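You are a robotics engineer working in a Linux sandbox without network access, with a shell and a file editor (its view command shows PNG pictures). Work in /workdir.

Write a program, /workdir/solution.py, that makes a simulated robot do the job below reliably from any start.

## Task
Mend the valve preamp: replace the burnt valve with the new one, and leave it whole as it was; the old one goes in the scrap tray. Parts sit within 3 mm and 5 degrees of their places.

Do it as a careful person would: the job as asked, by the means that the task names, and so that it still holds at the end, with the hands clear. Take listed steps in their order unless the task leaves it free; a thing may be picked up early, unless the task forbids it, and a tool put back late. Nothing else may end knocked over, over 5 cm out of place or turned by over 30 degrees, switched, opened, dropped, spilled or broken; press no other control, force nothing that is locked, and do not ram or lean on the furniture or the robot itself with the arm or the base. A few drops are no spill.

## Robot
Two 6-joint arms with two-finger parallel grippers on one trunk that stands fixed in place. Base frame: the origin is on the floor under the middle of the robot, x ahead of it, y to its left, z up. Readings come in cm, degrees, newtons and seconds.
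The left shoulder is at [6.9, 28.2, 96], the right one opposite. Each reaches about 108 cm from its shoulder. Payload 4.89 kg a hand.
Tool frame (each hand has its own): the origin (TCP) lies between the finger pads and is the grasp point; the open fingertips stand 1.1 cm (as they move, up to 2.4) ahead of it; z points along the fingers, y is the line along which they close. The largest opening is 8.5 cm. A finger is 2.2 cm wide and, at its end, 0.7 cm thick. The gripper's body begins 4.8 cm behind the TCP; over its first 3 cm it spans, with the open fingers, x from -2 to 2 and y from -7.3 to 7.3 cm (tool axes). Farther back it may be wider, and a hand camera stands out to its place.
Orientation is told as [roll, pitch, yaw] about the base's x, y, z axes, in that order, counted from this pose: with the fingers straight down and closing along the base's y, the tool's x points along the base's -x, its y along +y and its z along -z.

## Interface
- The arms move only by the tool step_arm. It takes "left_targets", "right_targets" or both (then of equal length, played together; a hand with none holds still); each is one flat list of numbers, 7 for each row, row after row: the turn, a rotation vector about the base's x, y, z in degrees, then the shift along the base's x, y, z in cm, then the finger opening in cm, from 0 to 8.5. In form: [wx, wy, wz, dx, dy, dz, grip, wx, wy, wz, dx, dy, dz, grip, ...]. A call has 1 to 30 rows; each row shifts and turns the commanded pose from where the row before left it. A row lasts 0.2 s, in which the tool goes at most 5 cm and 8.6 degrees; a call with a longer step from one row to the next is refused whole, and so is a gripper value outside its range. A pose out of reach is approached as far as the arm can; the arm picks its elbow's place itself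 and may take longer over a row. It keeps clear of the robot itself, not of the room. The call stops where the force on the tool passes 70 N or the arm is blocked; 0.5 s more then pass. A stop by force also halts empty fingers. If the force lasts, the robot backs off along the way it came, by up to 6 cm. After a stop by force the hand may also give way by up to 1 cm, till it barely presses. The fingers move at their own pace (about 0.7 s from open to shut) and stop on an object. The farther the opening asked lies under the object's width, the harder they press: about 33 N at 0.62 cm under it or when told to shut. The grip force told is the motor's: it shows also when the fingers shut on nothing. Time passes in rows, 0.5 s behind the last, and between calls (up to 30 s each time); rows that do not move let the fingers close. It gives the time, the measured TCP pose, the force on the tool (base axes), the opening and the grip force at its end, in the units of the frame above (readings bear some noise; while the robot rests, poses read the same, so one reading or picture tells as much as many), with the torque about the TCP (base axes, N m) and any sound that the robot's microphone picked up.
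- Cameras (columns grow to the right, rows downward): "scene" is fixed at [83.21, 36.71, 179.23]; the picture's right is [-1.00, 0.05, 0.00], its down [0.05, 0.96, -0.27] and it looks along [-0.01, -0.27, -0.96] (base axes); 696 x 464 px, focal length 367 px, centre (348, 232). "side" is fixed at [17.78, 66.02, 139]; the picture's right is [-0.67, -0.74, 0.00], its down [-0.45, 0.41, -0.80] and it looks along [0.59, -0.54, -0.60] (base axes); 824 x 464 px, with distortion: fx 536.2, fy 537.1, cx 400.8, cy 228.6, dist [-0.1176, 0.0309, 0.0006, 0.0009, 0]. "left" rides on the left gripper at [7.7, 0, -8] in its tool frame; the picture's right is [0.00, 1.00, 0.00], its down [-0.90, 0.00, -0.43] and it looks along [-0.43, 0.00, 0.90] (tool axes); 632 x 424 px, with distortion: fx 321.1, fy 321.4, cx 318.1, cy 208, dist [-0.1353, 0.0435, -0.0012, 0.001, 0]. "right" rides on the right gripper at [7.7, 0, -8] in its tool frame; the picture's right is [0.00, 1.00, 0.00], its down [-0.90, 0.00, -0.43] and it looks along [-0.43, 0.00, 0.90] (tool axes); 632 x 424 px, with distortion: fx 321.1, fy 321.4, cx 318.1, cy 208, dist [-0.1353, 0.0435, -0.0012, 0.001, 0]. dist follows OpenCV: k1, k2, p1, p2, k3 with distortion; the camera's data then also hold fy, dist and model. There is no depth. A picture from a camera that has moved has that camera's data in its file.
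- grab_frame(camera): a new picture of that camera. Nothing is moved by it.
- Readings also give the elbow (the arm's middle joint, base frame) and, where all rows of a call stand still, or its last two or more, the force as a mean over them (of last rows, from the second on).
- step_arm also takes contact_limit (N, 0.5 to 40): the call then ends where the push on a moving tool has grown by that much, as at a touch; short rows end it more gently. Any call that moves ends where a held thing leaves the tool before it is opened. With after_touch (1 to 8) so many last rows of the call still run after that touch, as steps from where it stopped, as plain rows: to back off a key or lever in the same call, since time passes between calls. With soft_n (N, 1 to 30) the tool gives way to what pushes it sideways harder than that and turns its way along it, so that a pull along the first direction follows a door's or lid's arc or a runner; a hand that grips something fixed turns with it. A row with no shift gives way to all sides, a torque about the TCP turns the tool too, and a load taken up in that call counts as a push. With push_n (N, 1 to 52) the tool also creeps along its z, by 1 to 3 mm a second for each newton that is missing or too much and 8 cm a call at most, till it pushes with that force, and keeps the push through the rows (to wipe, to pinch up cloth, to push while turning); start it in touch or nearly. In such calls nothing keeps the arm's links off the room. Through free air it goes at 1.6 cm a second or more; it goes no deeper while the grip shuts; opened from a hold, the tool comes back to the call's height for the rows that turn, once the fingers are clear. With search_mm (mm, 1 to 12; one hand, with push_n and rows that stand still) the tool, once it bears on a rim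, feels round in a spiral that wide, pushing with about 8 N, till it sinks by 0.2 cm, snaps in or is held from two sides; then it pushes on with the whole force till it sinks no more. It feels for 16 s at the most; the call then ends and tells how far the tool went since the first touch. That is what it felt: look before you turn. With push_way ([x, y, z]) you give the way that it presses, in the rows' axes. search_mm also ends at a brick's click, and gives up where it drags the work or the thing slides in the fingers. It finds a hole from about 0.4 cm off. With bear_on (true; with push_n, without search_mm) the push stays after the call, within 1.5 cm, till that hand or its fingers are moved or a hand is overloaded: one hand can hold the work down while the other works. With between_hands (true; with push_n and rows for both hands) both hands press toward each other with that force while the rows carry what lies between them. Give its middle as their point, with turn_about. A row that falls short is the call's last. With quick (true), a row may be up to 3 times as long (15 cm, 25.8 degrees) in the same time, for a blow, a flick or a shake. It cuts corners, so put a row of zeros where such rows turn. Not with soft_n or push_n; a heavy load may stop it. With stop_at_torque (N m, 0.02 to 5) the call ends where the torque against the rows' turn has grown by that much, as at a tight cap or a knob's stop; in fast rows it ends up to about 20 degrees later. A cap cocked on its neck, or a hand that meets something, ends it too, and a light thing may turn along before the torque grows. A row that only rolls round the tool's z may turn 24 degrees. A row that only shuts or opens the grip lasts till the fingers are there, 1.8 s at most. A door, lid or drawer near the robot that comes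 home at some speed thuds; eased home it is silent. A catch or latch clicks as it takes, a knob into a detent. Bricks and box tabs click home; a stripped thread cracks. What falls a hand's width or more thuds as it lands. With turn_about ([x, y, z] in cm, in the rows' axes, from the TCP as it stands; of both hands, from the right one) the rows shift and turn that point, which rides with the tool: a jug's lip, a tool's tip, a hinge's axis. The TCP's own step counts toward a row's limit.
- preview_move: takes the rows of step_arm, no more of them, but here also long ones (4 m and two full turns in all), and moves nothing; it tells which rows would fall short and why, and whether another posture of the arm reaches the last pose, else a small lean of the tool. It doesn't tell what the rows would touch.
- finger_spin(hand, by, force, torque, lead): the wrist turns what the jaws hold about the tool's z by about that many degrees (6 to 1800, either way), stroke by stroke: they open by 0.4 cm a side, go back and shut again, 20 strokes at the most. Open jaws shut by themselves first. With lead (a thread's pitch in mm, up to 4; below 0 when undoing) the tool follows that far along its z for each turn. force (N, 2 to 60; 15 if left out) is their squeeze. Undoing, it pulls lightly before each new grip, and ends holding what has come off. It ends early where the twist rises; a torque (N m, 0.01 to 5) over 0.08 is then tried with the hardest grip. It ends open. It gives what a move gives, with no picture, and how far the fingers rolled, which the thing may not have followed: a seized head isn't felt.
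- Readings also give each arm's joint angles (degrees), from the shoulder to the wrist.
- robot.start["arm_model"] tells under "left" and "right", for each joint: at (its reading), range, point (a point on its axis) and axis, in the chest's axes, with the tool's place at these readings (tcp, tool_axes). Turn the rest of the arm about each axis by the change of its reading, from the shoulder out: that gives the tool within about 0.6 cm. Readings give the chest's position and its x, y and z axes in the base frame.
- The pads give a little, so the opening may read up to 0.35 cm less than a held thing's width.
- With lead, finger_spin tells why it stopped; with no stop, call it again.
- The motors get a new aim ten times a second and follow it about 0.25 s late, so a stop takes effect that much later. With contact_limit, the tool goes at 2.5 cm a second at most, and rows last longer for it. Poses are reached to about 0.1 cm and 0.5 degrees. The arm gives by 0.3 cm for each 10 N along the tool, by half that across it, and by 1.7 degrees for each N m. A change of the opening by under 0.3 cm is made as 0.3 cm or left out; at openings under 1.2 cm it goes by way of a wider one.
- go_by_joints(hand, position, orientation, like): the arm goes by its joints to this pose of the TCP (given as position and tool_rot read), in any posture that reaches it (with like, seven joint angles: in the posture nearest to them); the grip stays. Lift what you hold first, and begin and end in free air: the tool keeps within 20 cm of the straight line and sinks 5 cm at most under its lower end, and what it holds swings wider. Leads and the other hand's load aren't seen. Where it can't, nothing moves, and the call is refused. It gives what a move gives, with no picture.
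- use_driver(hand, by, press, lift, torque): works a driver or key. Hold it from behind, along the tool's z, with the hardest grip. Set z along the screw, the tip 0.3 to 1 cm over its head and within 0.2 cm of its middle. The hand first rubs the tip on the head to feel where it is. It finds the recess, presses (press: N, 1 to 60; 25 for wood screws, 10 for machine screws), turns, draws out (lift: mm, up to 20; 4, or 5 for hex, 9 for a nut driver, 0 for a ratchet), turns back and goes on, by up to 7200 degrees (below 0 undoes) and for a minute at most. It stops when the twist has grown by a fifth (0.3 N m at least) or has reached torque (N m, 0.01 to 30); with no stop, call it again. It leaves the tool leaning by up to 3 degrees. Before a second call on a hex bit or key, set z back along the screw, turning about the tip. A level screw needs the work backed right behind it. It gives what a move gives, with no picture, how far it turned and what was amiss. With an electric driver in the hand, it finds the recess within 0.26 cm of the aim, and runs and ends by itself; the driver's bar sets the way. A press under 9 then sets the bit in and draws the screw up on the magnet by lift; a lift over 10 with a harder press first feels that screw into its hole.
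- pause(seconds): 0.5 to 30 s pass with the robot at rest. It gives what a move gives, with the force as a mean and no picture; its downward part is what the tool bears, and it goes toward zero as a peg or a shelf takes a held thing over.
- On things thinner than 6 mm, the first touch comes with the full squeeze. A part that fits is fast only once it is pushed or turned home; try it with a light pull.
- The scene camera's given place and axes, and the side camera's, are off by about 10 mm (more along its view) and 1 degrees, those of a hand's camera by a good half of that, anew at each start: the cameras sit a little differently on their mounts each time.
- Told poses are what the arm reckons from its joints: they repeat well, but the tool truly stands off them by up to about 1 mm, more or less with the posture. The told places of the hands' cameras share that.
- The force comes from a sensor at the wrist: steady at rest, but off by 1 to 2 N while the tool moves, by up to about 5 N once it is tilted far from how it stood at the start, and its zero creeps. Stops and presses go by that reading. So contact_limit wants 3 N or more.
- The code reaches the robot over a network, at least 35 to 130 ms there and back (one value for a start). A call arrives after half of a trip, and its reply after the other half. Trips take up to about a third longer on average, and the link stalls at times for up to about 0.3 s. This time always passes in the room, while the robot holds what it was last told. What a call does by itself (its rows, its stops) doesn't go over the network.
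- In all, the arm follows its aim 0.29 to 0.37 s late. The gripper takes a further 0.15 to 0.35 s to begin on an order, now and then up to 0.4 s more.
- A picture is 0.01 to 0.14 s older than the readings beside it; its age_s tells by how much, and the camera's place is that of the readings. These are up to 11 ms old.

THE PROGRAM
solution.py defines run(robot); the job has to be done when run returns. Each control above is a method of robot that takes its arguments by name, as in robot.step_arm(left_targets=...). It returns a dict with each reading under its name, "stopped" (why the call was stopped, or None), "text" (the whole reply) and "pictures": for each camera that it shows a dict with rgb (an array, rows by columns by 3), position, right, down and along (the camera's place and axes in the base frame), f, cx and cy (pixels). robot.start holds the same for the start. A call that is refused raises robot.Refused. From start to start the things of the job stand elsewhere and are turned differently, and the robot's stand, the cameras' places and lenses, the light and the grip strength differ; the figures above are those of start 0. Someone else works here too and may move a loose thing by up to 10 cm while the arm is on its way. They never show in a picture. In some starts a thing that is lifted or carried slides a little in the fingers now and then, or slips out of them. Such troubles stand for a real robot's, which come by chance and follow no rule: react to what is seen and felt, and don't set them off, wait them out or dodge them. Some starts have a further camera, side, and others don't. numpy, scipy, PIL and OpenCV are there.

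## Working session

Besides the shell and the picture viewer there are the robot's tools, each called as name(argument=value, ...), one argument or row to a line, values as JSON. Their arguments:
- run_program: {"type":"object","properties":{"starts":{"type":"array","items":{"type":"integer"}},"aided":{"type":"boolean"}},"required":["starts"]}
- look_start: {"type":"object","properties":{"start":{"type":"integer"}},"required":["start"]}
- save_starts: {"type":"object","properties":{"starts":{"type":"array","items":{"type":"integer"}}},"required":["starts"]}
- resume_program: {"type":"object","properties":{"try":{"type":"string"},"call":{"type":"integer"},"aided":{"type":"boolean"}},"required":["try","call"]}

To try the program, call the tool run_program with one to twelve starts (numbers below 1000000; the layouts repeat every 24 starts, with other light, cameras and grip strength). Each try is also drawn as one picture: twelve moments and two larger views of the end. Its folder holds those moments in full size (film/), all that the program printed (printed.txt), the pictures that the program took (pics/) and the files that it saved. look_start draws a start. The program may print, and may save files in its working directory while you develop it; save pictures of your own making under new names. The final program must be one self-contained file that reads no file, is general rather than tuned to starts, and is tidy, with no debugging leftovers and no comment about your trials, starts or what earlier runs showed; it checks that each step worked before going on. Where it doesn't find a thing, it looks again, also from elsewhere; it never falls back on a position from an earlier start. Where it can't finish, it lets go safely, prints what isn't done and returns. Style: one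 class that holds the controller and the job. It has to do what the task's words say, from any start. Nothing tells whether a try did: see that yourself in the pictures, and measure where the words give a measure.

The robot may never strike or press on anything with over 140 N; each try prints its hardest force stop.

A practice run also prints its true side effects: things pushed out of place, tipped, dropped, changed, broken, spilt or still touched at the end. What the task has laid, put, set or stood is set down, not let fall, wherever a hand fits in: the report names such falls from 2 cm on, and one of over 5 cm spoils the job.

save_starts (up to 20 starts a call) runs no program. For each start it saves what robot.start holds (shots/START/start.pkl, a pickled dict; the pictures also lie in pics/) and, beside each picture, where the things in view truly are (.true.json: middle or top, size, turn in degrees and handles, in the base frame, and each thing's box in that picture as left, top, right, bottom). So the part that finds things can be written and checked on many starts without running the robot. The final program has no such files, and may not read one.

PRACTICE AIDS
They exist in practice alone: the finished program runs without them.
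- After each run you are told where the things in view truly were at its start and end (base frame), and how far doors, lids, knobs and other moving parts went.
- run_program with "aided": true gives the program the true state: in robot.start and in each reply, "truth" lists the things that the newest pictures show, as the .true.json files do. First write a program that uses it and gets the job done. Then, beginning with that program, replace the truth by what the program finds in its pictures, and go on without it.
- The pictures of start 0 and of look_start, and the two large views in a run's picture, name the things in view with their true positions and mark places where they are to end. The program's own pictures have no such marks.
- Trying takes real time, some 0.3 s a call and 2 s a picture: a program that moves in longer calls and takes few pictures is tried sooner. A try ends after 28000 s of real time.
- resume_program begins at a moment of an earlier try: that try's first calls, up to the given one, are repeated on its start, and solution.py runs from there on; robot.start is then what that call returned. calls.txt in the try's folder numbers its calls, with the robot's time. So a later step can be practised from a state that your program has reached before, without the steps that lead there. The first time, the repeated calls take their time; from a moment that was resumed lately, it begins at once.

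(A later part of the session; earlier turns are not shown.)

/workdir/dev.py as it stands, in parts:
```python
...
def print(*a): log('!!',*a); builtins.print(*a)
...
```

View /workdir/runs/038_start149/film.png

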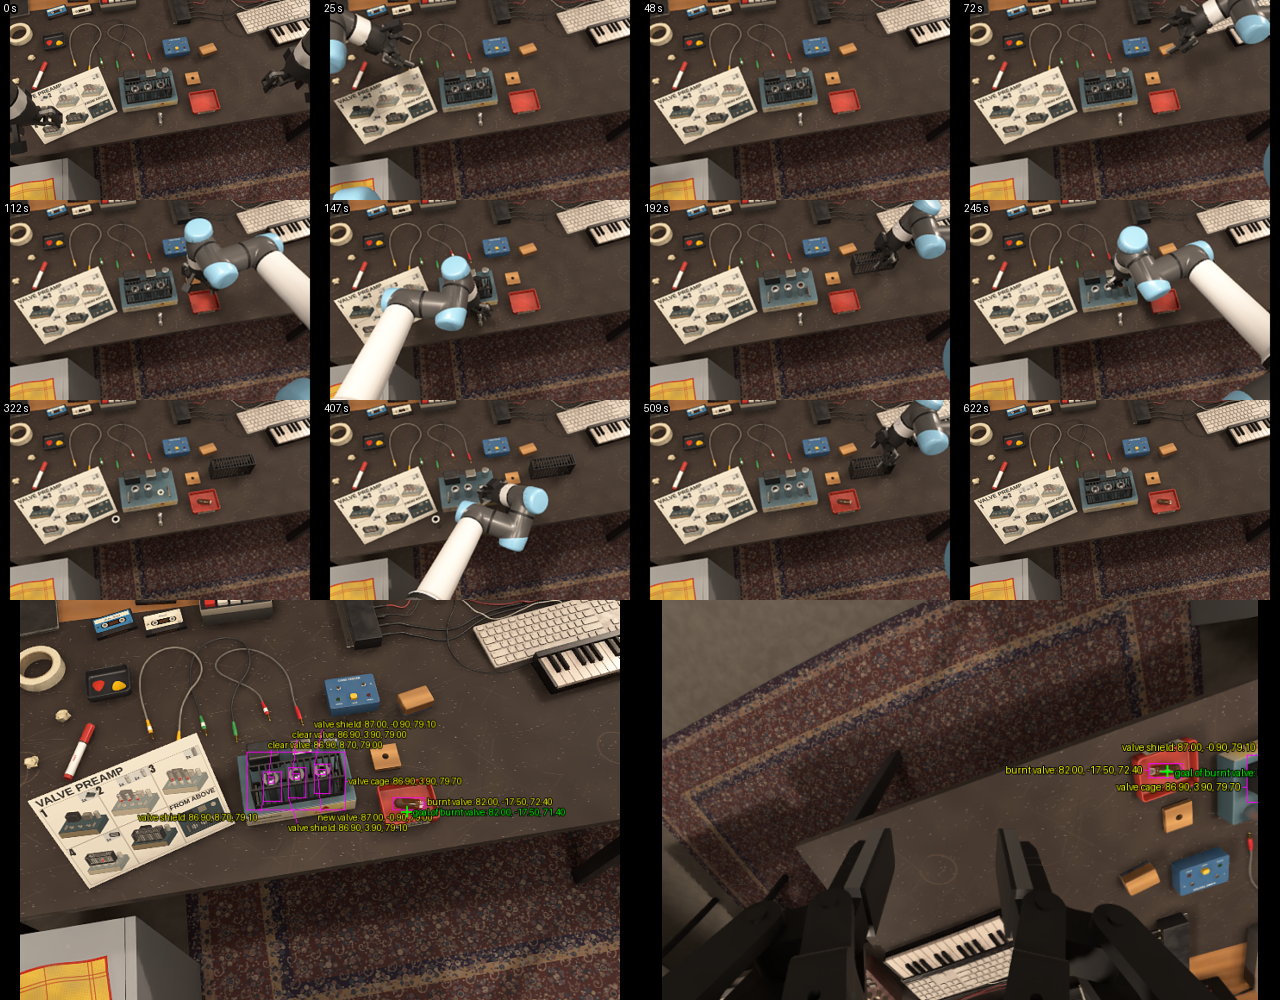

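View /workdir/runs/038_start151/film.png

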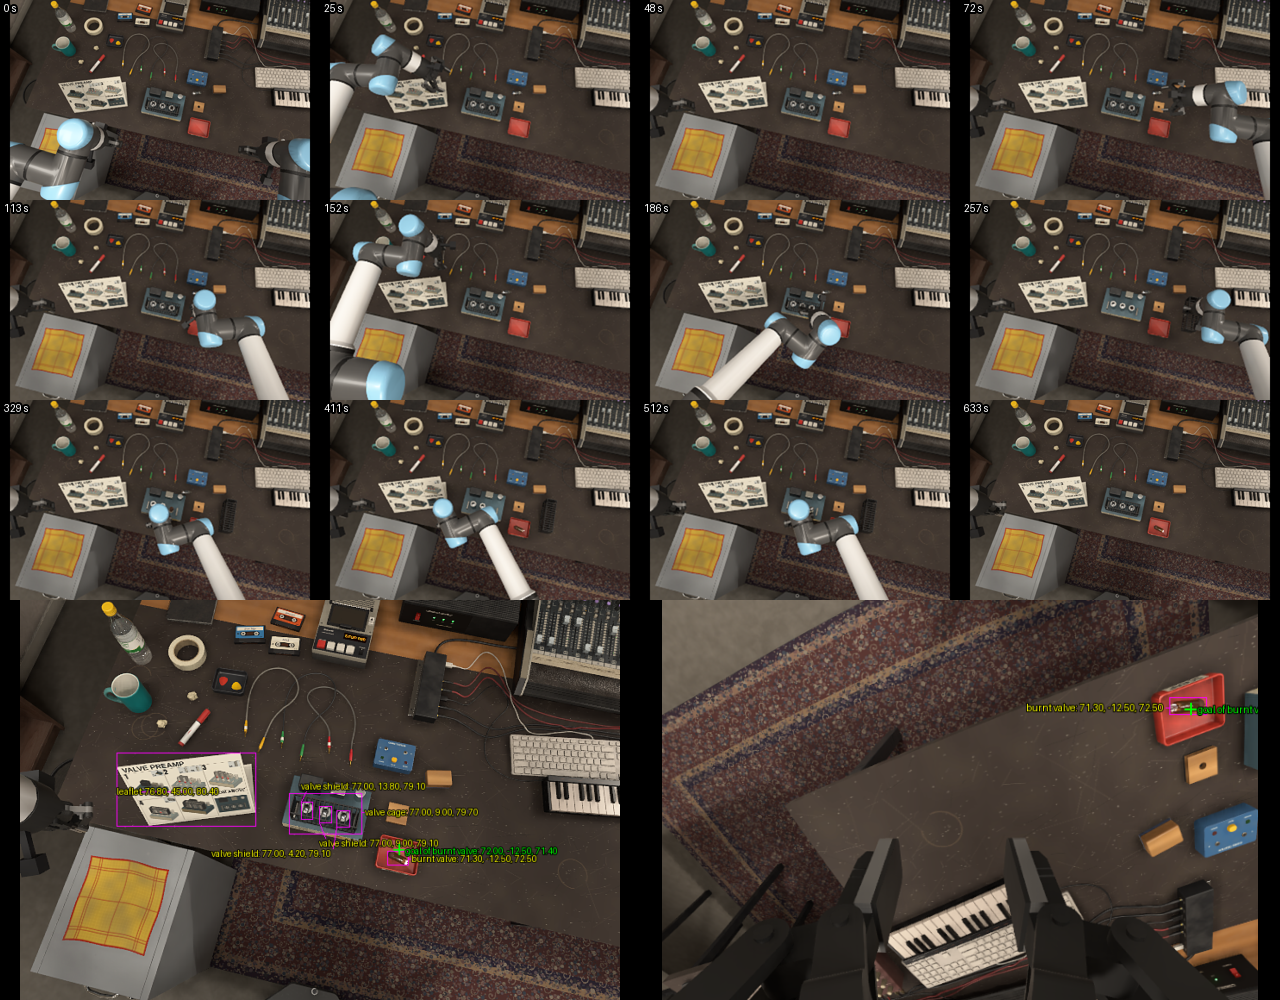

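```bash
cd /workdir && sed -n 150,272p runs/038_start149/calls.txt | awk '{printf "%s:%s:%s  ", $1,$2,$4} END{print ""}'; ls runs/038_start149/pics | tr '\n' ' '; echo; cat show.py; cat t/res.py | head -60; cat dev.py | head -80
```

```text
150:362.7:step_arm  151:364.4:step_arm  152:365.6:pause  153:365.6:grab_frame  154:369.6:step_arm  155:370.8:pause  156:370.8:grab_frame  157:372.6:step_arm  158:373.6:step_arm  159:377.9:step_arm  160:378.8:step_arm  161:380.3:step_arm  162:381.4:step_arm  163:382.3:step_arm  164:389.3:step_arm  165:390.5:pause  166:390.6:grab_frame  167:391.6:step_arm  168:392.4:step_arm  169:394.5:step_arm  170:395.7:step_arm  171:396.8:step_arm  172:398.4:step_arm  173:399.6:step_arm  174:407.4:step_arm  175:408.7:step_arm  176:410.0:step_arm  177:411.3:step_arm  178:412.8:step_arm  179:416.3:step_arm  180:419.6:step_arm  181:420.9:step_arm  182:421.8:step_arm  183:422.6:step_arm  184:423.5:step_arm  185:424.4:step_arm  186:425.3:step_arm  187:426.2:step_arm  188:427.1:step_arm  189:428.0:step_arm  190:429.5:step_arm  191:436.8:step_arm  192:440.5:step_arm  193:447.3:step_arm  194:450.6:step_arm  195:451.7:pause  196:451.8:grab_frame  197:453.4:step_arm  198:454.3:step_arm  199:458.8:step_arm  200:459.7:step_arm  201:461.1:step_arm  202:462.2:step_arm  203:463.3:step_arm  204:466.9:step_arm  205:468.0:pause  206:468.1:grab_frame  207:469.1:step_arm  208:475.8:step_arm  209:477.0:step_arm  210:482.9:step_arm  211:484.1:step_arm  212:485.4:step_arm  213:486.7:step_arm  214:488.0:step_arm  215:490.9:step_arm  216:493.9:step_arm  217:495.1:step_arm  218:496.0:step_arm  219:496.9:step_arm  220:497.8:step_arm  221:498.7:step_arm  222:499.6:step_arm  223:500.5:step_arm  224:501.8:step_arm  225:503.5:step_arm  226:508.0:step_arm  227:509.2:pause  228:509.3:grab_frame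  229:510.9:step_arm  230:511.8:step_arm  231:516.0:step_arm  232:516.9:step_arm  233:519.1:step_arm  234:521.0:step_arm  235:522.8:step_arm  236:527.0:step_arm  237:528.2:pause  238:528.3:grab_frame  239:529.3:step_arm  240:535.8:step_arm  241:537.1:step_arm  242:538.7:step_arm  243:539.9:step_arm  244:545.4:step_arm  245:546.5:step_arm  246:547.7:step_arm  247:548.9:step_arm  248:566.1:step_arm  249:567.5:step_arm  250:584.7:step_arm  251:585.9:step_arm  252:587.1:step_arm  253:592.0:step_arm  254:593.2:step_arm  255:594.5:step_arm  256:595.8:step_arm  257:597.3:step_arm  258:598.4:step_arm  259:601.3:step_arm  260:602.5:step_arm  261:603.4:step_arm  262:604.3:step_arm  263:605.2:step_arm  264:606.1:step_arm  265:607.7:step_arm  266:609.2:step_arm  267:610.9:step_arm  268:612.1:step_arm  269:618.8:step_arm  270:621.7:step_arm  
000_left.json 000_left.png 000_right.json 000_right.png 000_scene.json 000_scene.png 000_side.json 000_side.png 005_left.json 005_left.png 009_left.json 009_left.png 013_left.json 013_left.png 017_left.json 017_left.png 021_left.json 021_left.png 025_left.json 025_left.png 029_left.json 029_left.png 036_right.json 036_right.png 040_right.json 040_right.png 044_right.json 044_right.png 048_right.json 048_right.png 052_right.json 052_right.png 056_right.json 056_right.png 060_right.json 060_right.png 064_right.json 064_right.png 068_right.json 068_right.png 076_left.json 076_left.png 080_left.json 080_left.png 098_right.json 098_right.png 107_right.json 107_right.png 114_left.json 114_left.png 131_right.json 131_right.png 139_right.json 139_right.png 152_right.json 152_right.png 160_right.json 160_right.png 167_left.json 167_left.png 178_left.json 178_left.png 187_left.json 187_left.png 190_left.json 190_left.png 201_left.json 201_left.png 233_right.json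 233_right.png 244_right.json 244_right.png 268_right.json 268_right.png 278_right.json 278_right.png 
from off import *
# show.py cols scale run:n,n,n ...
ims=[]
for a in sys.argv[3:]:
    run,ns=a.split(':')
    for n in ns.split(','):
        j,v=restore(run,int(n)); im=(255*(v.rgb/255)**.8).astype('u1')
        if j.hold: overlay(j,v,j.hold.part,v.tool@np.linalg.inv(j.hold.pose),im)
        for p in j.parts:
            if p.pose is not None: overlay(j,v,p,p.pose,im,(0,255,255))
        cv2.putText(im,f'{run}:{n}',(5,20),0,.6,(255,255,0),2); ims.append(im)
mont('v/a.png',ims,int(sys.argv[1]),float(sys.argv[2]))
# res.py run view : builds solution.py that restores the job's state of that view and puts the cage on
from off import *
import zlib,base64
run,n,first=sys.argv[1],int(sys.argv[2]),int(sys.argv[3]); d=sorted(glob.glob(f'runs/{run}*'))[0]
j,v=restore(run,first); j.hold=None; j.give_seat(j.cage,SOCKETS[1]); j.views=[loadv(f'{d}/v{k:02d}.pkl') for k in range(first)]; j.draw_map()
k,v=restore(run,n); M=dict(vars(j.map)); del M['apart'],M['cells'],M['ledge']; M['bare']=M['bare']>0; M['height']=M['height'].astype('f2')
S=dict(state=v.state,map=M,ledge0=(j.map.cells@j.amp[:3,0]-j.map.ledge).mean(),start={a:j.robot.start[a] for a in('arm_model','chest position')})
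blob=base64.b64encode(zlib.compress(pickle.dumps(S))).decode(); print(len(blob))
open('solution.py','w').write(src+open('dev.py').read()+f'''
import zlib,base64
S=pickle.loads(zlib.decompress(base64.b64decode("{blob}")))
old_init=Dev.__init__
def init(j,r):
    r.start=dict(S['start'],**r.start); old_init(j,r); T=S['state']
    j.amp,j.mount,j.desk,j.socket,j.fixed=T['amp'],dict(T['mount']),T['desk'],T['socket'],T['fixed']
    for p,(a,b,c,e) in zip(j.parts,T['parts']): p.pose,p.last,p.seat,p.seated=a,b,c,e
    cells=j.ground(j.amp[:3,3],MAP_REACH,MAP_STEP,j.desk); M=S['map']
    j.map=SimpleNamespace(cells=cells,ledge=cells@j.amp[:3,0]-S['ledge0'],bare=np.float32(M['bare']),height=M['height'].astype('f8'),through=M['through'],empty=M['empty']); j.update_map()
    j.opening={{h:-1 for h in HANDS}}
    for h in HANDS: j.set_opening(h,OPEN)
Dev.__init__=init
def go(j):
    {sys.argv[4]}
    j.clear_hands()
Dev.run=go
''')


import pickle, time, traceback, builtins
LOG=open('log.txt','w')
def log(*a): builtins.print(*a,file=LOG,flush=True)
np.set_printoptions(precision=2,suppress=True,linewidth=200)
class Spy:
    def __init__(s,r): s.r=r; s.start=r.start; s.Refused=r.Refused; s.truth=r.start.get('truth'); s.n=0
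    def __getattr__(s,k):
        f=getattr(s.r,k)
        def g(**kw):
            rep=f(**kw); s.n+=1
            if k=='grab_frame': s.truth=rep.get('truth')
            if k=='step_arm':
                h='left' if 'left_targets' in kw else 'right'; o={a:b for a,b in kw.items() if 'targets' not in a}
                ex=[x[:150].replace('tool went since the first touch','') for x in rep['text'].split('\n') if x.startswith(('heard','the '))]
                if o or ex or rep['stopped'] or (len(kw[h+'_targets'])==7 and (kw[h+'_targets'][5]==-.2 or kw[h+'_targets']==[0]*7)):
                    log(f'      #{s.n} t{rep["t"]:.0f}',h[0],rep[h+'_position'],rep[h+'_tool_rot'],'F',rep[h+'_wrist_force'],'w',rep[h+'_width'],*o.values(),(rep['stopped'] or '').split(': ',1)[-1][:60].replace('the force on the tool changed by as much as was asked; the c','TOUCH').replace('it sank and bears again, or is held from two sides; the comm','IN'),*ex)
            return rep
        return g
class Dev(ValveJob):
    nv=0; depth=0
    def snap(self,camera):
        v=ValveJob.snap(self,camera); v.n=self.nv; self.nv+=1
        d=dict(vars(v)); d['rgb']=d['rgb'].astype('u1'); d['truth']=self.robot.truth
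        d['state']=dict(amp=self.amp,mount=dict(self.mount),desk=self.desk,socket=self.socket,fixed=self.fixed,hold=self.hold and (self.hold.part.name,self.hold.pose),parts=[(p.pose,p.last,p.seat,p.seated) for p in self.parts])
        pickle.dump(d,open(f'v{v.n:02d}.pkl','wb')); return v
    def err(self,part,pose):
        nm={'cage':'valve cage','shield':'valve shield'}.get(part.name,part.name)
        T=[t for t in self.robot.truth or [] if t['name']==nm and 'centre' in t]
        if not T or pose is None: return ''
        m=self.middle(part,pose); t=min(T,key=lambda t:np.linalg.norm(m-t['centre']))
        return f'err {m-t["centre"]} tilt {angle_between(pose[:3,2],Z):.0f}/{t["tilt"]}'
    def sharpen(self,*a,**k):
        r=ValveJob.sharpen(self,*a,**k); self.sc=getattr(self,'sc',[])[-3:]+[round(r[1],2)]; return r
    def calibrate(self,g):
        r=ValveJob.calibrate(self,g); log('calibrate %.2f'%r,self.amp[:3,3],'%.1f'%heading(self.amp[:3,0])); return r
    def measure(self,views,part,pose):
        r=ValveJob.measure(self,views,part,pose); log(f'   measure {part.name} v{views[0].n} %.2f'%r[1],r[2],self.middle(part,r[0]),self.err(part,r[0])); return r
    def confirm(self,part,v):
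        a=part.pose
        try: ValveJob.confirm(self,part,v)
        finally: log(f'   confirm {part.name} v{v.n}','' if part.seated else self.sc[-1],None if part.pose is None else self.middle(part)-self.middle(part,a),self.err(part,part.pose if part.pose is not None else a))
    def check_hold(self,v):
        a=self.hold.pose; ValveJob.check_hold(self,v); p=self.hold.part
        log(f'   hold {p.name} v{v.n}',*self.sc[-3:],'' if np.allclose(a,self.hold.pose) else f'SLID {(self.hold.pose-a)[:3,3]} {angle_between(a[2,:3],self.hold.pose[2,:3]):.0f}',self.err(p,v.tool@np.linalg.inv(self.hold.pose)))
    def choose_grip(self,part,*a):
        t=time.time(); g=ValveJob.choose_grip(self,part,*a)
        log(f' grip {part.name} #{self.robot.n}',g and f'{g.hand} tilt {angle_between(g.pose[:3,2],-Z):.0f}{" WIDE"*bool(g.width>7)} cam {"up" if g.take[2,0]>0 else "down"} open {g.opening:.1f} cost {g.cost:.1f}/{g.effort:.1f} at {g.take[:3,3]}','%.1fs'%(time.time()-t)); return g
    def bring_over(self,*a):
        g=ValveJob.bring_over(self,*a); log('   give',g[:3,3],'tilt %.0f'%angle_between(g[:3,2],-Z)); return g
    def find(self,part):
        log(' find',part.name,f'#{self.robot.n}'); ValveJob.find(self,part)
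    def find_burnt(self):
        ValveJob.find_burnt(self); log(' socket',self.socket)
    def press(self,hand,part,*a):
        log('   press',carry(part.pose,part.size[2]*Z)+self.fingertip(part.press)*Z); ValveJob.press(self,hand,part,*a)
def print(*a): log('!!',*a); builtins.print(*a)
def run(robot):
    j=Dev(Spy(robot))
    try: j.run()
    except Exception: log(traceback.format_exc()); builtins.print('CRASH')
    j.map and pickle.dump(dict(bare=j.map.bare>0,height=j.map.height.astype('f2'),corner=j.map.cells[0,0],empty=j.map.empty),open('map.pkl','wb')); log('end t',j.reply['t'],'calls',j.robot.n,'MB',int(__import__('resource').getrusage(0).ru_maxrss/1e3))
```

```bash
cd /workdir && cat src/*.py dev.py > solution.py
```

```text
(no output)
```

run_program(
  starts=[149,145,151],
  aided=true,
)

```text
start 149: the program ran to its end; ended at 594 s after 276 calls; force stops 0; side effects: none; picture: runs/039_start149/film.png
truly, at the start (base frame, cm): clear valve middle [87.0, 8.8, 79.0], turned -90.0 degrees; clear valve middle [87.0, 4.0, 79.0], turned -90.0 degrees; new valve middle [77.9, 1.0, 72.0], turned -5.0 degrees; valve shield middle [87.0, 8.8, 79.1], turned -90.0 degrees; valve shield middle [87.0, 4.0, 79.1], turned -90.0 degrees; valve shield middle [87.0, -0.8, 79.1], turned -90.0 degrees; valve cage middle [87.0, 4.0, 79.7], turned -90.0 degrees; burnt valve middle [87.0, -0.8, 79.0], turned -90.0 degrees; scrap tray top [82.0, -17.5, 71.4], turned -90.0 degrees; leaflet middle [86.6, 33.5, 80.4], turned -73.0 degrees; scrap tray middle [82.0, -17.5, 72.3], turned -90.0 degrees; valve holder middle [93.5, -15.5, 71.7], turned -90.0 degrees
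truly, at the end (base frame, cm): clear valve middle [87.0, 8.8, 79.0], turned -90.0 degrees; clear valve middle [87.0, 4.0, 79.0], turned -90.0 degrees; new valve middle [87.0, -0.8, 79.0], turned -108.0 degrees; valve shield middle [87.0, 8.8, 79.1], turned -90.0 degrees; valve shield middle [87.0, 4.0, 79.1], turned -90.0 degrees; valve shield middle [87.0, -0.8, 79.1], turned -93.0 degrees; valve cage middle [87.0, 4.0, 79.7], turned -90.0 degrees; burnt valve middle [82.0, -17.4, 72.4], turned -15.0 degrees; scrap tray top [82.0, -17.5, 71.4], turned -90.0 degrees
truly, parts that move: test button slides from 0 (shut) to 2 (open) mm: -0 at the start, -0 to -0 on the way, -0 at the end; ctrl key slides from 0 (shut) to 2 (open) mm: -0 at the start, -0 to -0 on the way, -0 at the end; fn key slides from 0 (shut) to 2 (open) mm: -0 at the start, -0 to -0 on the way, -0 at the end; low c piano key turns from 0 (shut) to 4 (open) degrees: -0 at the start, -0 to -0 on the way, -0 at the end; shift key slides from 0 (shut) to 2 (open) mm: -0 at the start, -0 to -0 on the way, -0 at the end; low d piano key turns from 0 (shut) to 4 (open) degrees: -0 at the start, -0 to -0 on the way, -0 at the end; low c sharp piano key turns from 0 (shut) to 4 (open) degrees: -0 at the start, -0 to -0 on the way, -0 at the end
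cage: the cage is not where it was
The preamp is mended.

start 145: the program ran to its end; ended at 744 s after 343 calls; force stops 0; side effects: none; picture: runs/039_start145/film.png
truly, at the start (base frame, cm): clear valve middle [87.0, 13.8, 79.0], turned -90.0 degrees; clear valve middle [87.0, 9.0, 79.0], turned -90.0 degrees; new valve middle [92.7, -10.3, 72.0], turned -54.0 degrees; valve shield middle [87.0, 13.8, 79.1], turned -90.0 degrees; valve shield middle [87.0, 9.0, 79.1], turned -90.0 degrees; valve shield middle [87.0, 4.2, 79.1], turned -90.0 degrees; valve cage middle [87.0, 9.0, 79.7], turned -90.0 degrees; burnt valve middle [87.0, 4.2, 79.0], turned -90.0 degrees; scrap tray top [82.0, -12.5, 71.4], turned -90.0 degrees; leaflet middle [88.2, 41.9, 80.4], turned -74.0 degrees; valve preamp middle [90.0, 9.0, 75.9], turned -90.0 degrees
truly, at the end (base frame, cm): clear valve middle [87.0, 13.8, 79.0], turned -90.0 degrees; clear valve middle [87.0, 9.0, 79.0], turned -90.0 degrees; new valve middle [87.0, 4.2, 79.0], turned 170.0 degrees; valve shield middle [87.0, 13.8, 79.1], turned -90.0 degrees; valve shield middle [87.0, 9.0, 79.1], turned -90.0 degrees; valve shield middle [87.0, 4.2, 79.1], turned -97.0 degrees; valve cage middle [87.0, 9.0, 79.7], turned -90.0 degrees; burnt valve middle [82.0, -12.7, 72.4], turned -150.0 degrees; scrap tray top [82.0, -12.5, 71.4], turned -90.0 degrees
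truly, parts that move: test button slides from 0 (shut) to 2 (open) mm: -0 at the start, -0 to -0 on the way, -0 at the end; low c piano key turns from 0 (shut) to 4 (open) degrees: -0 at the start, -0 to -0 on the way, -0 at the end; ctrl key slides from 0 (shut) to 2 (open) mm: -0 at the start, -0 to -0 on the way, -0 at the end; low d piano key turns from 0 (shut) to 4 (open) degrees: -0 at the start, -0 to -0 on the way, -0 at the end
new valve: the fingers did not get round it
shield: it does not find its way in
The preamp is mended.

start 151: the program ran to its end; ended at 505 s after 230 calls; force stops 0; side effects: none; picture: runs/039_start151/film.png
truly, at the start (base frame, cm): new valve middle [91.2, -8.0, 72.0], turned 107.0 degrees; valve shield middle [77.0, 13.8, 79.1], turned -90.0 degrees; valve shield middle [77.0, 9.0, 79.1], turned -90.0 degrees; valve shield middle [77.0, 4.2, 79.1], turned -90.0 degrees; valve cage middle [77.0, 9.0, 79.7], turned -90.0 degrees; scrap tray top [72.0, -12.5, 71.4], turned -90.0 degrees; scrap tray middle [72.0, -12.5, 72.3], turned -90.0 degrees; leaflet middle [76.8, 45.0, 80.4], turned -70.0 degrees; valve holder middle [83.5, -10.5, 71.7], turned -90.0 degrees; valve preamp middle [80.0, 9.0, 75.9], turned -90.0 degrees
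truly, at the end (base frame, cm): new valve middle [77.0, 4.2, 79.0], turned -145.0 degrees; valve shield middle [77.0, 13.8, 79.1], turned -90.0 degrees; valve shield middle [77.0, 9.0, 79.1], turned -90.0 degrees; valve shield middle [77.0, 4.2, 79.1], turned -89.0 degrees; valve cage middle [77.0, 9.0, 79.7], turned -90.0 degrees; burnt valve middle [71.3, -12.4, 72.5], turned -15.0 degrees; scrap tray top [72.0, -12.5, 71.4], turned -90.0 degrees; leaflet middle [76.8, 45.0, 80.4], turned -70.0 degrees
truly, parts that move: test button slides from 0 (shut) to 2 (open) mm: -0 at the start, -0 to -0 on the way, -0 at the end; ctrl key slides from 0 (shut) to 2 (open) mm: -0 at the start, -0 to -0 on the way, -0 at the end; fn key slides from 0 (shut) to 2 (open) mm: -0 at the start, -0 to -0 on the way, -0 at the end; low c piano key turns from 0 (shut) to 4 (open) degrees: -0 at the start, -0 to -0 on the way, -0 at the end; shift key slides from 0 (shut) to 2 (open) mm: -0 at the start, -0 to -0 on the way, -0 at the end
The preamp is mended.
```

```bash
cd /workdir && cut -c1-210 runs/039_start145/log.txt | grep -v "^ *#.*F .* w [0-9.]* $" | sed -n 1,140p
```

```text
calibrate 0.78 [90.14  8.86 71.05] 0.1
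calibrate 0.32 [90.02  8.41 70.17] -178.6
calibrate 0.78 [90.14  8.86 71.05] 0.1
 find scrap tray #45
   measure scrap tray v14 0.89 False [ 82.07 -12.63  72.35] err [ 0.07 -0.13  0.05] tilt 0/0
 find new valve #51
   measure new valve v16 0.60 False [ 92.71 -10.34  72.1 ] err [ 0.01 -0.04  0.1 ] tilt 90/90
 grip cage #57 left tilt 0 cam down open 6.8 cost 0.0/1.8 at [87.14  8.85 81.8 ] 0.5s
      #64 t176 l [87.22, 8.83, 81.69] [0.1, 0.1, 90.1] F [0.8, -0.8, 0.1] w 6.83 6 
      #67 t180 l [87.04, 8.88, 82.64] [0.2, -0.3, 90.1] F [-2.2, -0.5, -1.4] w 5.21  heard: pop
   hold cage v18 0.64 0.22 0.22  err [-0.05 -0.12  0.18] tilt 0/0
   give [77.54 10.66 77.  ] tilt 0
      #74 t197 l [77.55, 10.58, 77.06] [0.3, 0.1, -89.9] F [0.7, -0.4, 0.3] w 5.21 3.5 TOUCH
      #75 t198 l [77.55, 10.58, 77.06] [0.3, 0.1, -89.9] F [1.0, -0.8, 0.3] w 5.21 3.5 TOUCH
   confirm cage v19 0.54 [-0.07 -0.28  0.  ] err [-0.03 -0.12  0.05] tilt 0/0
 socket 0
 grip shield #83 left tilt 10 cam down open 4.5 cost 0.1/3.8 at [86.79  3.85 81.46] 1.3s
      #87 t222 l [86.81, 3.88, 81.43] [0.1, -10.2, 30.1] F [1.1, -0.9, 1.1] w 4.52 6 
      #90 t225 l [86.78, 3.82, 82.42] [-0.3, -9.8, 30.0] F [0.8, 0.1, 0.0] w 2.87  heard: pop
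   hold shield v21 0.54 0.42 0.42  err [ 0.04 -0.12  0.06] tilt 0/1
   give [78.03 27.76 76.66] tilt 10
      #96 t240 l [78.02, 27.79, 76.64] [0.0, -10.2, 0.0] F [1.0, 0.0, 1.1] w 2.87 3.5 TOUCH
      #97 t241 l [78.01, 27.79, 76.64] [0.0, -10.2, 0.0] F [0.5, 0.0, 1.9] w 2.87 3.5 TOUCH
   confirm shield v22 0.67 [-0.19 -0.1   0.  ] err [-0.05 -0.14  0.05] tilt 0/0
 grip burnt valve #102 right tilt 60 cam down open 3.7 cost 1.3/4.7 at [85.35  3.01 80.25] 3.8s
      #108 t271 r [85.41, 3.04, 80.23] [-0.1, -60.1, 30.0] F [-1.1, -0.2, 3.2] w 3.73 6 
      #111 t274 r [85.31, 2.97, 81.19] [-0.1, -59.6, 30.2] F [-1.9, -0.3, 2.4] w 2.08  heard: pop
   hold burnt valve v23 0.67 0.56 0.56  err [-0.01 -0.03  0.09] tilt 90/90
   confirm scrap tray v23 0.64 [-0.02  0.01  0.  ] err [ 0.05 -0.12  0.05] tilt 0/0
   give [ 82.66 -13.65  74.57] tilt 30
      #117 t288 r [82.67, -13.63, 74.63] [-0.5, 29.8, -60.5] F [0.8, -0.2, 3.0] w 2.08 3.5 TOUCH
      #118 t289 r [82.67, -13.64, 74.63] [-0.5, 29.8, -60.5] F [0.6, -0.4, 2.8] w 2.08 3.5 TOUCH
   confirm burnt valve v24 0.67 [-0.02 -0.14  0.  ] err [ 0.03 -0.06  0.1 ] tilt 90/90
 grip new valve #123 None 4.2s
 grip new valve #123 left tilt 120 cam up open 2.9 cost 6.2/19.7 at [90.26 -7.99 74.35] 3.4s
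   confirm new valve v25 0.57 [-0.04 -0.03  0.  ] err [-0.03 -0.08  0.1 ] tilt 90/90
      #132 t327 l [90.2, -7.95, 74.39] [-16.7, 29.2, 119.2] F [-0.6, -1.2, 1.9] w 2.87 6 
      #134 t329 l [90.17, -8.14, 74.37] [-16.6, 28.8, 119.3] F [-1.0, -0.7, 3.7] w 0.0 the held thing left the tool; the commanded pose is now the 
!! new valve: the fingers did not get round it
 find new valve #136
   measure new valve v29 0.56 False [ 93.05 -11.48  72.1 ] err [ 0.05 -0.08 -0.  ] tilt 90/90
   measure new valve v29 0.56 False [ 93.05 -11.48  72.1 ] err [ 0.05 -0.08 -0.  ] tilt 90/90
   measure new valve v29 0.26 False [ 94.06 -13.32  72.1 ] err [ 1.06 -1.92 -0.  ] tilt 90/90
   measure new valve v29 0.20 False [ 93.43 -12.64  74.05] err [ 0.43 -1.24  1.95] tilt 0/90
 grip new valve #155 None 2.1s
 grip new valve #155 right tilt 90 cam down open 7.6 cost 6.7/10.0 at [ 92.9  -11.56  73.52] 2.7s
   confirm new valve v31 0.53 [0.1  0.06 0.  ] err [ 0.15 -0.02 -0.  ] tilt 90/90
      #161 t391 r [93.01, -11.45, 73.39] [-0.1, -7.3, 29.3] F [0.1, -0.4, 0.6] w 7.66 6 
   hold new valve v32 0.53 0.34 0.34  err [ 0.11 -0.14 -0.02] tilt 90/90
   give [ 81.87 -28.79  73.51] tilt 8
      #170 t408 r [81.94, -28.73, 73.5] [0.1, 7.6, 50.3] F [-0.7, -0.7, 0.7] w 6.01 3.5 TOUCH
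      #171 t409 r [81.94, -28.72, 73.5] [0.1, 7.6, 50.3] F [-0.6, -0.8, 1.1] w 6.01 3.5 TOUCH
   confirm new valve v33 0.46 [0.21 0.45 0.  ] err [-0.15 -0.2  -0.  ] tilt 90/90
 grip new valve #176 right tilt 60 cam up open 3.7 cost 0.3/2.8 at [ 82.72 -29.22  73.92] 0.9s
   confirm new valve v34 0.51 [0.13 0.1  0.  ] err [-0.02 -0.1  -0.  ] tilt 90/90
      #182 t428 r [82.93, -28.99, 73.8] [-0.3, 29.8, -39.9] F [0.9, -0.5, 2.1] w 3.7 6 
   hold new valve v35 0.51 0.44 0.44  err [ 0.12 -0.13  0.06] tilt 0/0
   give [85.56  3.14 80.1 ] tilt 60
      #193 t445 r [85.29, 3.62, 80.74] [0.3, -60.0, 29.5] F [-1.0, -0.9, 3.8] w 2.08 4 TOUCH
      #194 t446 r [85.27, 3.61, 80.74] [0.3, -60.0, 29.5] F [-1.5, -0.9, 4.2] w 2.08 4 TOUCH
      #196 t449 r [85.54, 3.18, 80.17] [0.6, -60.2, 29.4] F [-1.3, -0.1, 3.4] w 2.08 5 TOUCH
      #197 t450 r [85.55, 3.18, 80.17] [0.5, -60.0, 29.6] F [-1.1, 0.5, 3.5] w 2.08 5 TOUCH
   press [87.15  4.05 84.44]
      #202 t463 r [86.87, 3.96, 84.58] [-0.2, -5.9, 30.5] F [-0.4, -0.2, 1.5] w 0.0 4 TOUCH
      #203 t464 r [86.89, 3.97, 84.57] [-0.2, -5.9, 30.5] F [-0.6, -0.2, 1.7] w 0.0 4 TOUCH
      #211 t471 r [86.94, 4.03, 84.41] [-0.3, -6.5, 30.5] F [-3.2, -1.4, 23.3] w 0.0  heard: snap
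 grip shield #212 left tilt 10 cam down open 4.5 cost 0.1/1.8 at [77.84 27.66 76.66] 0.5s
   confirm shield v36 0.66 [ 0.04 -0.02  0.  ] err [-0.01 -0.16  0.05] tilt 0/0
      #221 t498 l [77.84, 27.64, 76.66] [-0.2, -10.1, 0.1] F [0.6, -0.5, 0.9] w 4.52 6 
   hold shield v37 0.66 0.44 0.44  err [-0.03 -0.1   0.07] tilt 0/1
   give [86.79  3.85 81.46] tilt 10
      #230 t518 l [86.79, 3.83, 82.39] [-0.2, -10.0, 30.3] F [0.4, -0.2, 1.3] w 2.87 5 TOUCH
      #231 t519 l [86.78, 3.83, 82.39] [-0.2, -10.0, 30.3] F [0.6, -0.4, 1.7] w 2.87 5 TOUCH
      #232 t525 l [86.43, 4.01, 82.35] [-0.8, -10.7, 30.1] F [2.6, -1.4, 1.0] w 2.87 10 5 [0, 0, -1] IN the left : [-0.37, 0.23, -0.02]
      #234 t528 l [86.78, 3.81, 82.37] [-0.2, -10.0, 30.5] F [0.6, 0.3, 1.1] w 2.87 5 TOUCH
      #235 t529 l [86.78, 3.8, 82.37] [-0.2, -10.0, 30.5] F [0.7, 0.7, 1.4] w 2.87 5 TOUCH
      #236 t535 l [86.4, 3.94, 82.36] [-1.1, -10.7, 30.5] F [2.3, -0.3, 0.4] w 2.87 10 5 [0, 0, -1] IN the left : [-0.4, 0.13, -0.01]
      #238 t538 l [86.8, 3.8, 82.34] [0.2, -9.9, 30.4] F [0.5, 0.4, 1.0] w 2.87 5 TOUCH
      #239 t539 l [86.8, 3.79, 82.34] [0.2, -9.9, 30.4] F [0.5, 0.3, 1.1] w 2.87 5 TOUCH
      #240 t545 l [86.42, 3.97, 82.32] [-1.2, -10.6, 31.1] F [2.5, -0.6, 1.0] w 2.84 10 5 [0, 0, -1] IN the left : [-0.4, 0.18, -0.02]
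      #242 t548 l [86.8, 3.8, 82.37] [0.4, -9.8, 30.3] F [0.1, -0.3, 0.2] w 2.84 5 TOUCH
      #243 t549 l [86.8, 3.8, 82.37] [0.4, -9.8, 30.3] F [0.1, -0.3, 0.2] w 2.84 5 TOUCH
      #244 t555 l [86.41, 3.91, 82.33] [-0.6, -10.7, 30.4] F [2.6, -0.8, 0.3] w 2.84 10 5 [0, 0, -1] IN the left : [-0.42, 0.16, -0.02]
      #246 t557 l [86.82, 3.81, 82.37] [0.3, -9.9, 30.2] F [0.0, -0.5, 1.1] w 2.84 5 TOUCH
      #247 t558 l [86.82, 3.81, 82.37] [0.3, -10.0, 30.2] F [0.2, -0.4, 0.9] w 2.84 5 TOUCH
      #248 t566 l [86.63, 3.9, 81.57] [0.0, -10.1, 28.8] F [0.4, -0.4, 1.0] w 2.84 10 5 [0, 0, -1] IN the left : [-0.18, 0.11, -0.79]
!! shield: it does not find its way in
   hold shield v38 0.44 0.42 0.42  err [-0.07 -0.07  0.11] tilt 0/0
   give [78.03 27.76 76.66] tilt 10
      #254 t582 l [77.98, 27.75, 76.64] [-0.2, -10.0, 0.2] F [0.5, -1.7, 1.8] w 2.84 3.5 TOUCH
      #255 t583 l [77.97, 27.74, 76.64] [-0.2, -10.0, 0.2] F [0.6, -1.5, 2.1] w 2.84 3.5 TOUCH
   confirm shield v39 0.67 [-0.08 -0.15  0.  ] err [-0.04 -0.2   0.05] tilt 0/0
 find shield #260
   measure shield v43 0.73 False [78.33 27.69 74.35] err [-0.07 -0.11  0.05] tilt 0/0
   measure shield v43 0.73 False [78.33 27.69 74.35] err [-0.07 -0.11  0.05] tilt 0/0
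 grip shield #276 left tilt 10 cam down open 4.5 cost 0.1/1.8 at [77.92 27.69 76.66] 0.5s
   confirm shield v45 0.68 [ 0.03 -0.1   0.  ] err [-0.04 -0.21  0.05] tilt 0/0
      #282 t629 l [77.94, 27.61, 76.68] [0.1, -9.8, 0.2] F [1.0, -0.9, 1.5] w 4.52 6 
   hold shield v46 0.68 0.45 0.45  err [-0.12 -0.11  0.01] tilt 0/0
   give [86.78  3.88 81.46] tilt 10
      #291 t648 l [86.76, 3.86, 82.35] [0.0, -10.0, 25.4] F [1.1, -1.2, 1.7] w 2.84 5 TOUCH
      #292 t649 l [86.75, 3.85, 82.35] [0.0, -9.9, 25.4] F [0.9, -1.6, 2.0] w 2.84 5 TOUCH
      #293 t655 l [86.52, 4.01, 81.6] [-0.4, -10.2, 25.5] F [1.0, -1.1, 1.5] w 2.84 10 5 [0, 0, -1] IN the left : [-0.21, 0.17, -0.77]
      #294 t656 l [86.51, 4.0, 81.6] [-0.4, -10.2, 25.5] F [1.4, -1.2, 1.3] w 2.84 5 TOUCH
   press [87.15  4.05 84.86]
      #299 t666 l [86.8, 4.2, 84.99] [-0.2, -0.4, 29.9] F [1.1, -0.4, 1.7] w 1.55 4 TOUCH
      #300 t667 l [86.8, 4.19, 84.99] [-0.2, -0.4, 29.9] F [1.1, -0.3, 1.6] w 1.55 4 TOUCH
      #306 t672 l [86.91, 4.16, 84.83] [-0.2, -0.3, 29.9] F [-2.8, 0.0, 18.2] w 1.58  heard: snap
 grip cage #307 left tilt 0 cam down open 6.8 cost 0.0/0.4 at [77.47 10.38 77.  ] 0.1s
   confirm cage v47 0.6 [-0.03 -0.01  0.  ] err [-0.06 -0.14  0.05] tilt 0/0
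      #314 t688 l [77.46, 10.4, 76.95] [-0.1, 0.4, -89.2] F [1.3, -0.9, 0.3] w 6.83 6 
   hold cage v48 0.6 0.16 0.16  err [-0.1   0.09  0.12] tilt 0/1
   give [87.14  8.85 81.8 ] tilt 0
      #324 t710 l [87.09, 8.97, 82.93] [-0.1, -0.4, 89.9] F [0.5, 0.3, 0.0] w 5.21 5 TOUCH
      #325 t711 l [87.08, 8.97, 82.92] [-0.1, -0.5, 89.9] F [0.5, 0.1, 0.1] w 5.21 5 TOUCH
      #326 t716 l [86.97, 9.08, 81.99] [-0.1, 0.1, 90.1] F [1.0, -0.1, 1.7] w 5.21 10 5 [0, 0, -1] IN the left : [-0.13, 0.13, -0.95]
      #327 t717 l [86.96, 9.08, 82.0] [-0.1, 0.1, 90.1] F [0.9, -0.6, 1.3] w 5.21 5 TOUCH
   press [87.14  8.85 85.84]
      #332 t725 l [86.99, 9.12, 85.95] [-0.1, 0.1, 90.1] F [0.7, 0.0, 1.6] w 4.32 4 TOUCH
      #333 t726 l [86.99, 9.12, 85.95] [-0.1, 0.1, 90.1] F [0.5, 0.0, 2.0] w 4.32 4 TOUCH
      #340 t734 l [86.93, 9.12, 85.86] [-0.1, 0.0, 90.0] F [-3.7, 2.5, 23.4] w 3.99  heard: snap
      #341 t735 l [86.99, 9.06, 87.45] [0.0, 0.0, 90.0] F [-0.8, -0.6, 0.2] w 4.29 the held thing left the tool; the commanded pose is now the 
!! The preamp is mended.
end t 743.9 calls 343 MB 346
```

```bash
cd /workdir && cat t/stats.py
```

```text
import glob,re,sys,numpy as np,collections
np.set_printoptions(precision=2,suppress=True)
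D=collections.defaultdict(list)
for a in sys.argv[1:]:
  for d in glob.glob(f'runs/{a}*'):
    try: L=open(d+'/log.txt').read().splitlines()
    except: continue
    for l in L:
        m=re.match(r'\s+(measure|confirm|hold) (.*?) v(\d+) (\S*).*err \[(.*?)\] tilt (\d+)/(\d+)',l)
        if m:
            e=np.array(m[5].split(),float); D[m[1],m[2]].append((np.abs(e).max(),float(m[4] or 1),d[5:].replace('_start','/')+':'+m[3],'None' in l))
for k,v in sorted(D.items()):
    ok=[x for x in v if x[0]<.7 and not x[3]]; bad=[x for x in v if x[0]>=.7 and not x[3]]; rej=[x for x in v if x[3]]
    print(k,len(v),'err med/max %.2f %.2f'%(np.median([x[0] for x in ok]),max(x[0] for x in ok)),'low',[(x[1],x[2]) for x in sorted(ok,key=lambda x:x[1])[:2]] if k[0]!='hold' else '','BAD',[(round(float(x[0]),1),x[1],x[2]) for x in sorted(bad,key=lambda x:-x[1])[:4]],'rej',[(round(float(x[0]),1),x[1]) for x in rej])
```

```bash
cd /workdir && cat > t/srch.py <<'E'
import glob,re,sys
import numpy as np
tot={}
for f in sorted(glob.glob('runs/0[2-9][0-9]_*/log.txt')):
    if f[5:8]<sys.argv[1]: continue
    part=None; ep=None; eps=[]
    for l in open(f):
        m=re.match(r' +hold (.*?) v\d+',l)
        if m: part=m.group(1)
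        m=re.match(r' +give \[(.*?)\]',l)
        if m: ep=dict(part=part,give=np.array(m.group(1).split(),float),s=[],press=False,last=None); eps.append(ep)
        if l.startswith('   press') and ep: ep['press']=True; ep=None
        m=re.match(r' +#(\d+) t(\d+) (.) \[(.*?)\]',l)
        if m and ep:
            p=np.array(m.group(4).split(','),float)
            if '[0, 0, -1]' in l: ep['s'].append((ep['last'],p,int(m.group(2))-ep['t'],l.split('[0, 0, -1]')[1].strip()[:40]))
            if ' 5 ' in l or '[0, 0, -1]' in l: ep['seat']=True
            ep['last']=p; ep['t']=int(m.group(2))
    for e in eps:
        if not e.get('seat'): continue
        tot.setdefault(e['part'],[]).append(len(e['s']))
        if len(e['s'])>=2:
            print(f[5:-8],e['part'],'ok' if e['press'] else 'FAIL')
            for a,b,t,s in e['s']: print('    ',np.round(a-e['give'],2),'->',np.round(b-e['give'],2),t,'s',s)
for k,v in tot.items(): print(k,np.bincount(v))
E
python3 t/srch.py 020
```

```text
020_start58 cage ok
     [ 0.   -0.01  4.07] -> [ 0.2  -1.5   1.71] 15 s IN the left : [0.2, -1.44, -2.34]
     [ 0.2  -1.5   1.71] -> [-0.05 -1.9   1.09] 5 s IN the left : [-0.22, -0.43, -0.63]
022_start74 shield ok
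     [ 0.08 -0.01  0.75] -> [-0.24 -0.19  0.75] 8 s IN the left : [-0.31, -0.18, -0.01]
     [0.1  0.   0.74] -> [-0.04 -0.08 -0.03] 9 s IN the left : [-0.16, -0.07, -0.76]
022_start76 new valve FAIL
     [-0.02 -0.01  2.71] -> [-0.02 -0.01  2.71] 13 s 
     [-0.04 -0.01  2.72] -> [-0.04 -0.01  2.72] 12 s 
     [-0.01 -0.02  2.72] -> [-0.01 -0.02  2.72] 13 s 
     [-0.04  0.    2.71] -> [-0.04  0.    2.71] 13 s 
     [-0.03  0.02  2.69] -> [-0.03  0.02  2.69] 12 s 
025_start95 shield ok
     [ 0.03 -0.02  0.91] -> [-0.26 -0.19  0.92] 8 s IN the left : [-0.29, -0.18, 0.0]
     [0.09 0.01 0.92] -> [-0.11  0.18  0.9 ] 7 s IN the left : [-0.2, 0.15, -0.02]
     [ 0.09 -0.06  0.89] -> [-0.12 -0.08  0.13] 8 s IN the left : [-0.21, -0.03, -0.78]
026_start96 shield ok
     [0.04 0.01 0.92] -> [ 0.3  -0.1   0.89] 8 s IN the left : [0.28, -0.11, -0.03]
     [-0.02  0.06  0.92] -> [-0.05 -0.11  0.16] 6 s IN the left : [-0.04, -0.17, -0.77]
039_start145 shield FAIL
     [-0.01 -0.02  0.93] -> [-0.36  0.16  0.89] 6 s IN the left : [-0.37, 0.23, -0.02]
     [-0.01 -0.05  0.91] -> [-0.39  0.09  0.9 ] 6 s IN the left : [-0.4, 0.13, -0.01]
     [ 0.01 -0.06  0.88] -> [-0.37  0.12  0.86] 6 s IN the left : [-0.4, 0.18, -0.02]
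     [ 0.01 -0.05  0.91] -> [-0.38  0.06  0.87] 6 s IN the left : [-0.42, 0.16, -0.02]
     [ 0.03 -0.04  0.91] -> [-0.16  0.05  0.11] 8 s IN the left : [-0.18, 0.11, -0.79]
new valve [55 32  0  0  0  1]
shield [20 65  2  1  0  1]
cage [86 11  1]
```

```bash
cd /workdir && cat mont.py | head -30; ./py mont.py v/a.png 2 1.0 runs/038_start149/pics/098_right.png runs/038_start149/pics/107_right.png runs/038_start149/pics/268_right.png runs/038_start149/pics/278_right.png; cat runs/038_start149/pics/278_right.json; ls runs/038_start149/film
```

```text
import sys,cv2,numpy as np
# mont.py out cols scale files(optionally file:x0,y0,x1,y1)
out,cols,sc=sys.argv[1],int(sys.argv[2]),float(sys.argv[3]); ims=[]
for f in sys.argv[4:]:
    c=None
    if ':' in f: f,c=f.split(':'); c=[int(v) for v in c.split(',')]
    im=cv2.imread(f)
    if im is None: print('missing',f); continue
    if c: im=im[c[1]:c[3],c[0]:c[2]]
    im=cv2.resize(im,None,fx=sc,fy=sc,interpolation=cv2.INTER_CUBIC if sc>=1 else cv2.INTER_AREA)
    cv2.putText(im,'/'.join(f.split('/')[-2:])[-34:],(4,14),0,.45,(0,255,0),1); ims.append(im)
H=max(i.shape[0] for i in ims); W=max(i.shape[1] for i in ims)
ims=[cv2.copyMakeBorder(i,0,H-i.shape[0],0,W-i.shape[1],0) for i in ims]
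while len(ims)%cols: ims.append(np.zeros((H,W,3),np.uint8))
cv2.imwrite(out,np.vstack([np.hstack(ims[i:i+cols]) for i in range(0,len(ims),cols)]))
{"position": [87.1, -6.51, 94.65], "right": [-1.0, 0.0007, 0.0008], "down": [0.0011, 0.7027, 0.7115], "along": [-0.0001, 0.7115, -0.7027], "f": 321.1, "cx": 318.1, "cy": 208.0, "fy": 321.4, "dist": [-0.1353, 0.0435, -0.0012, 0.001, 0], "model": "radial", "age_s": 0.036}00_0s.png
01_25s.png
02_48s.png
03_72s.png
04_112s.png
05_147s.png
06_192s.png
07_245s.png
08_322s.png
09_407s.png
10_509s.png
11_622s.png
```

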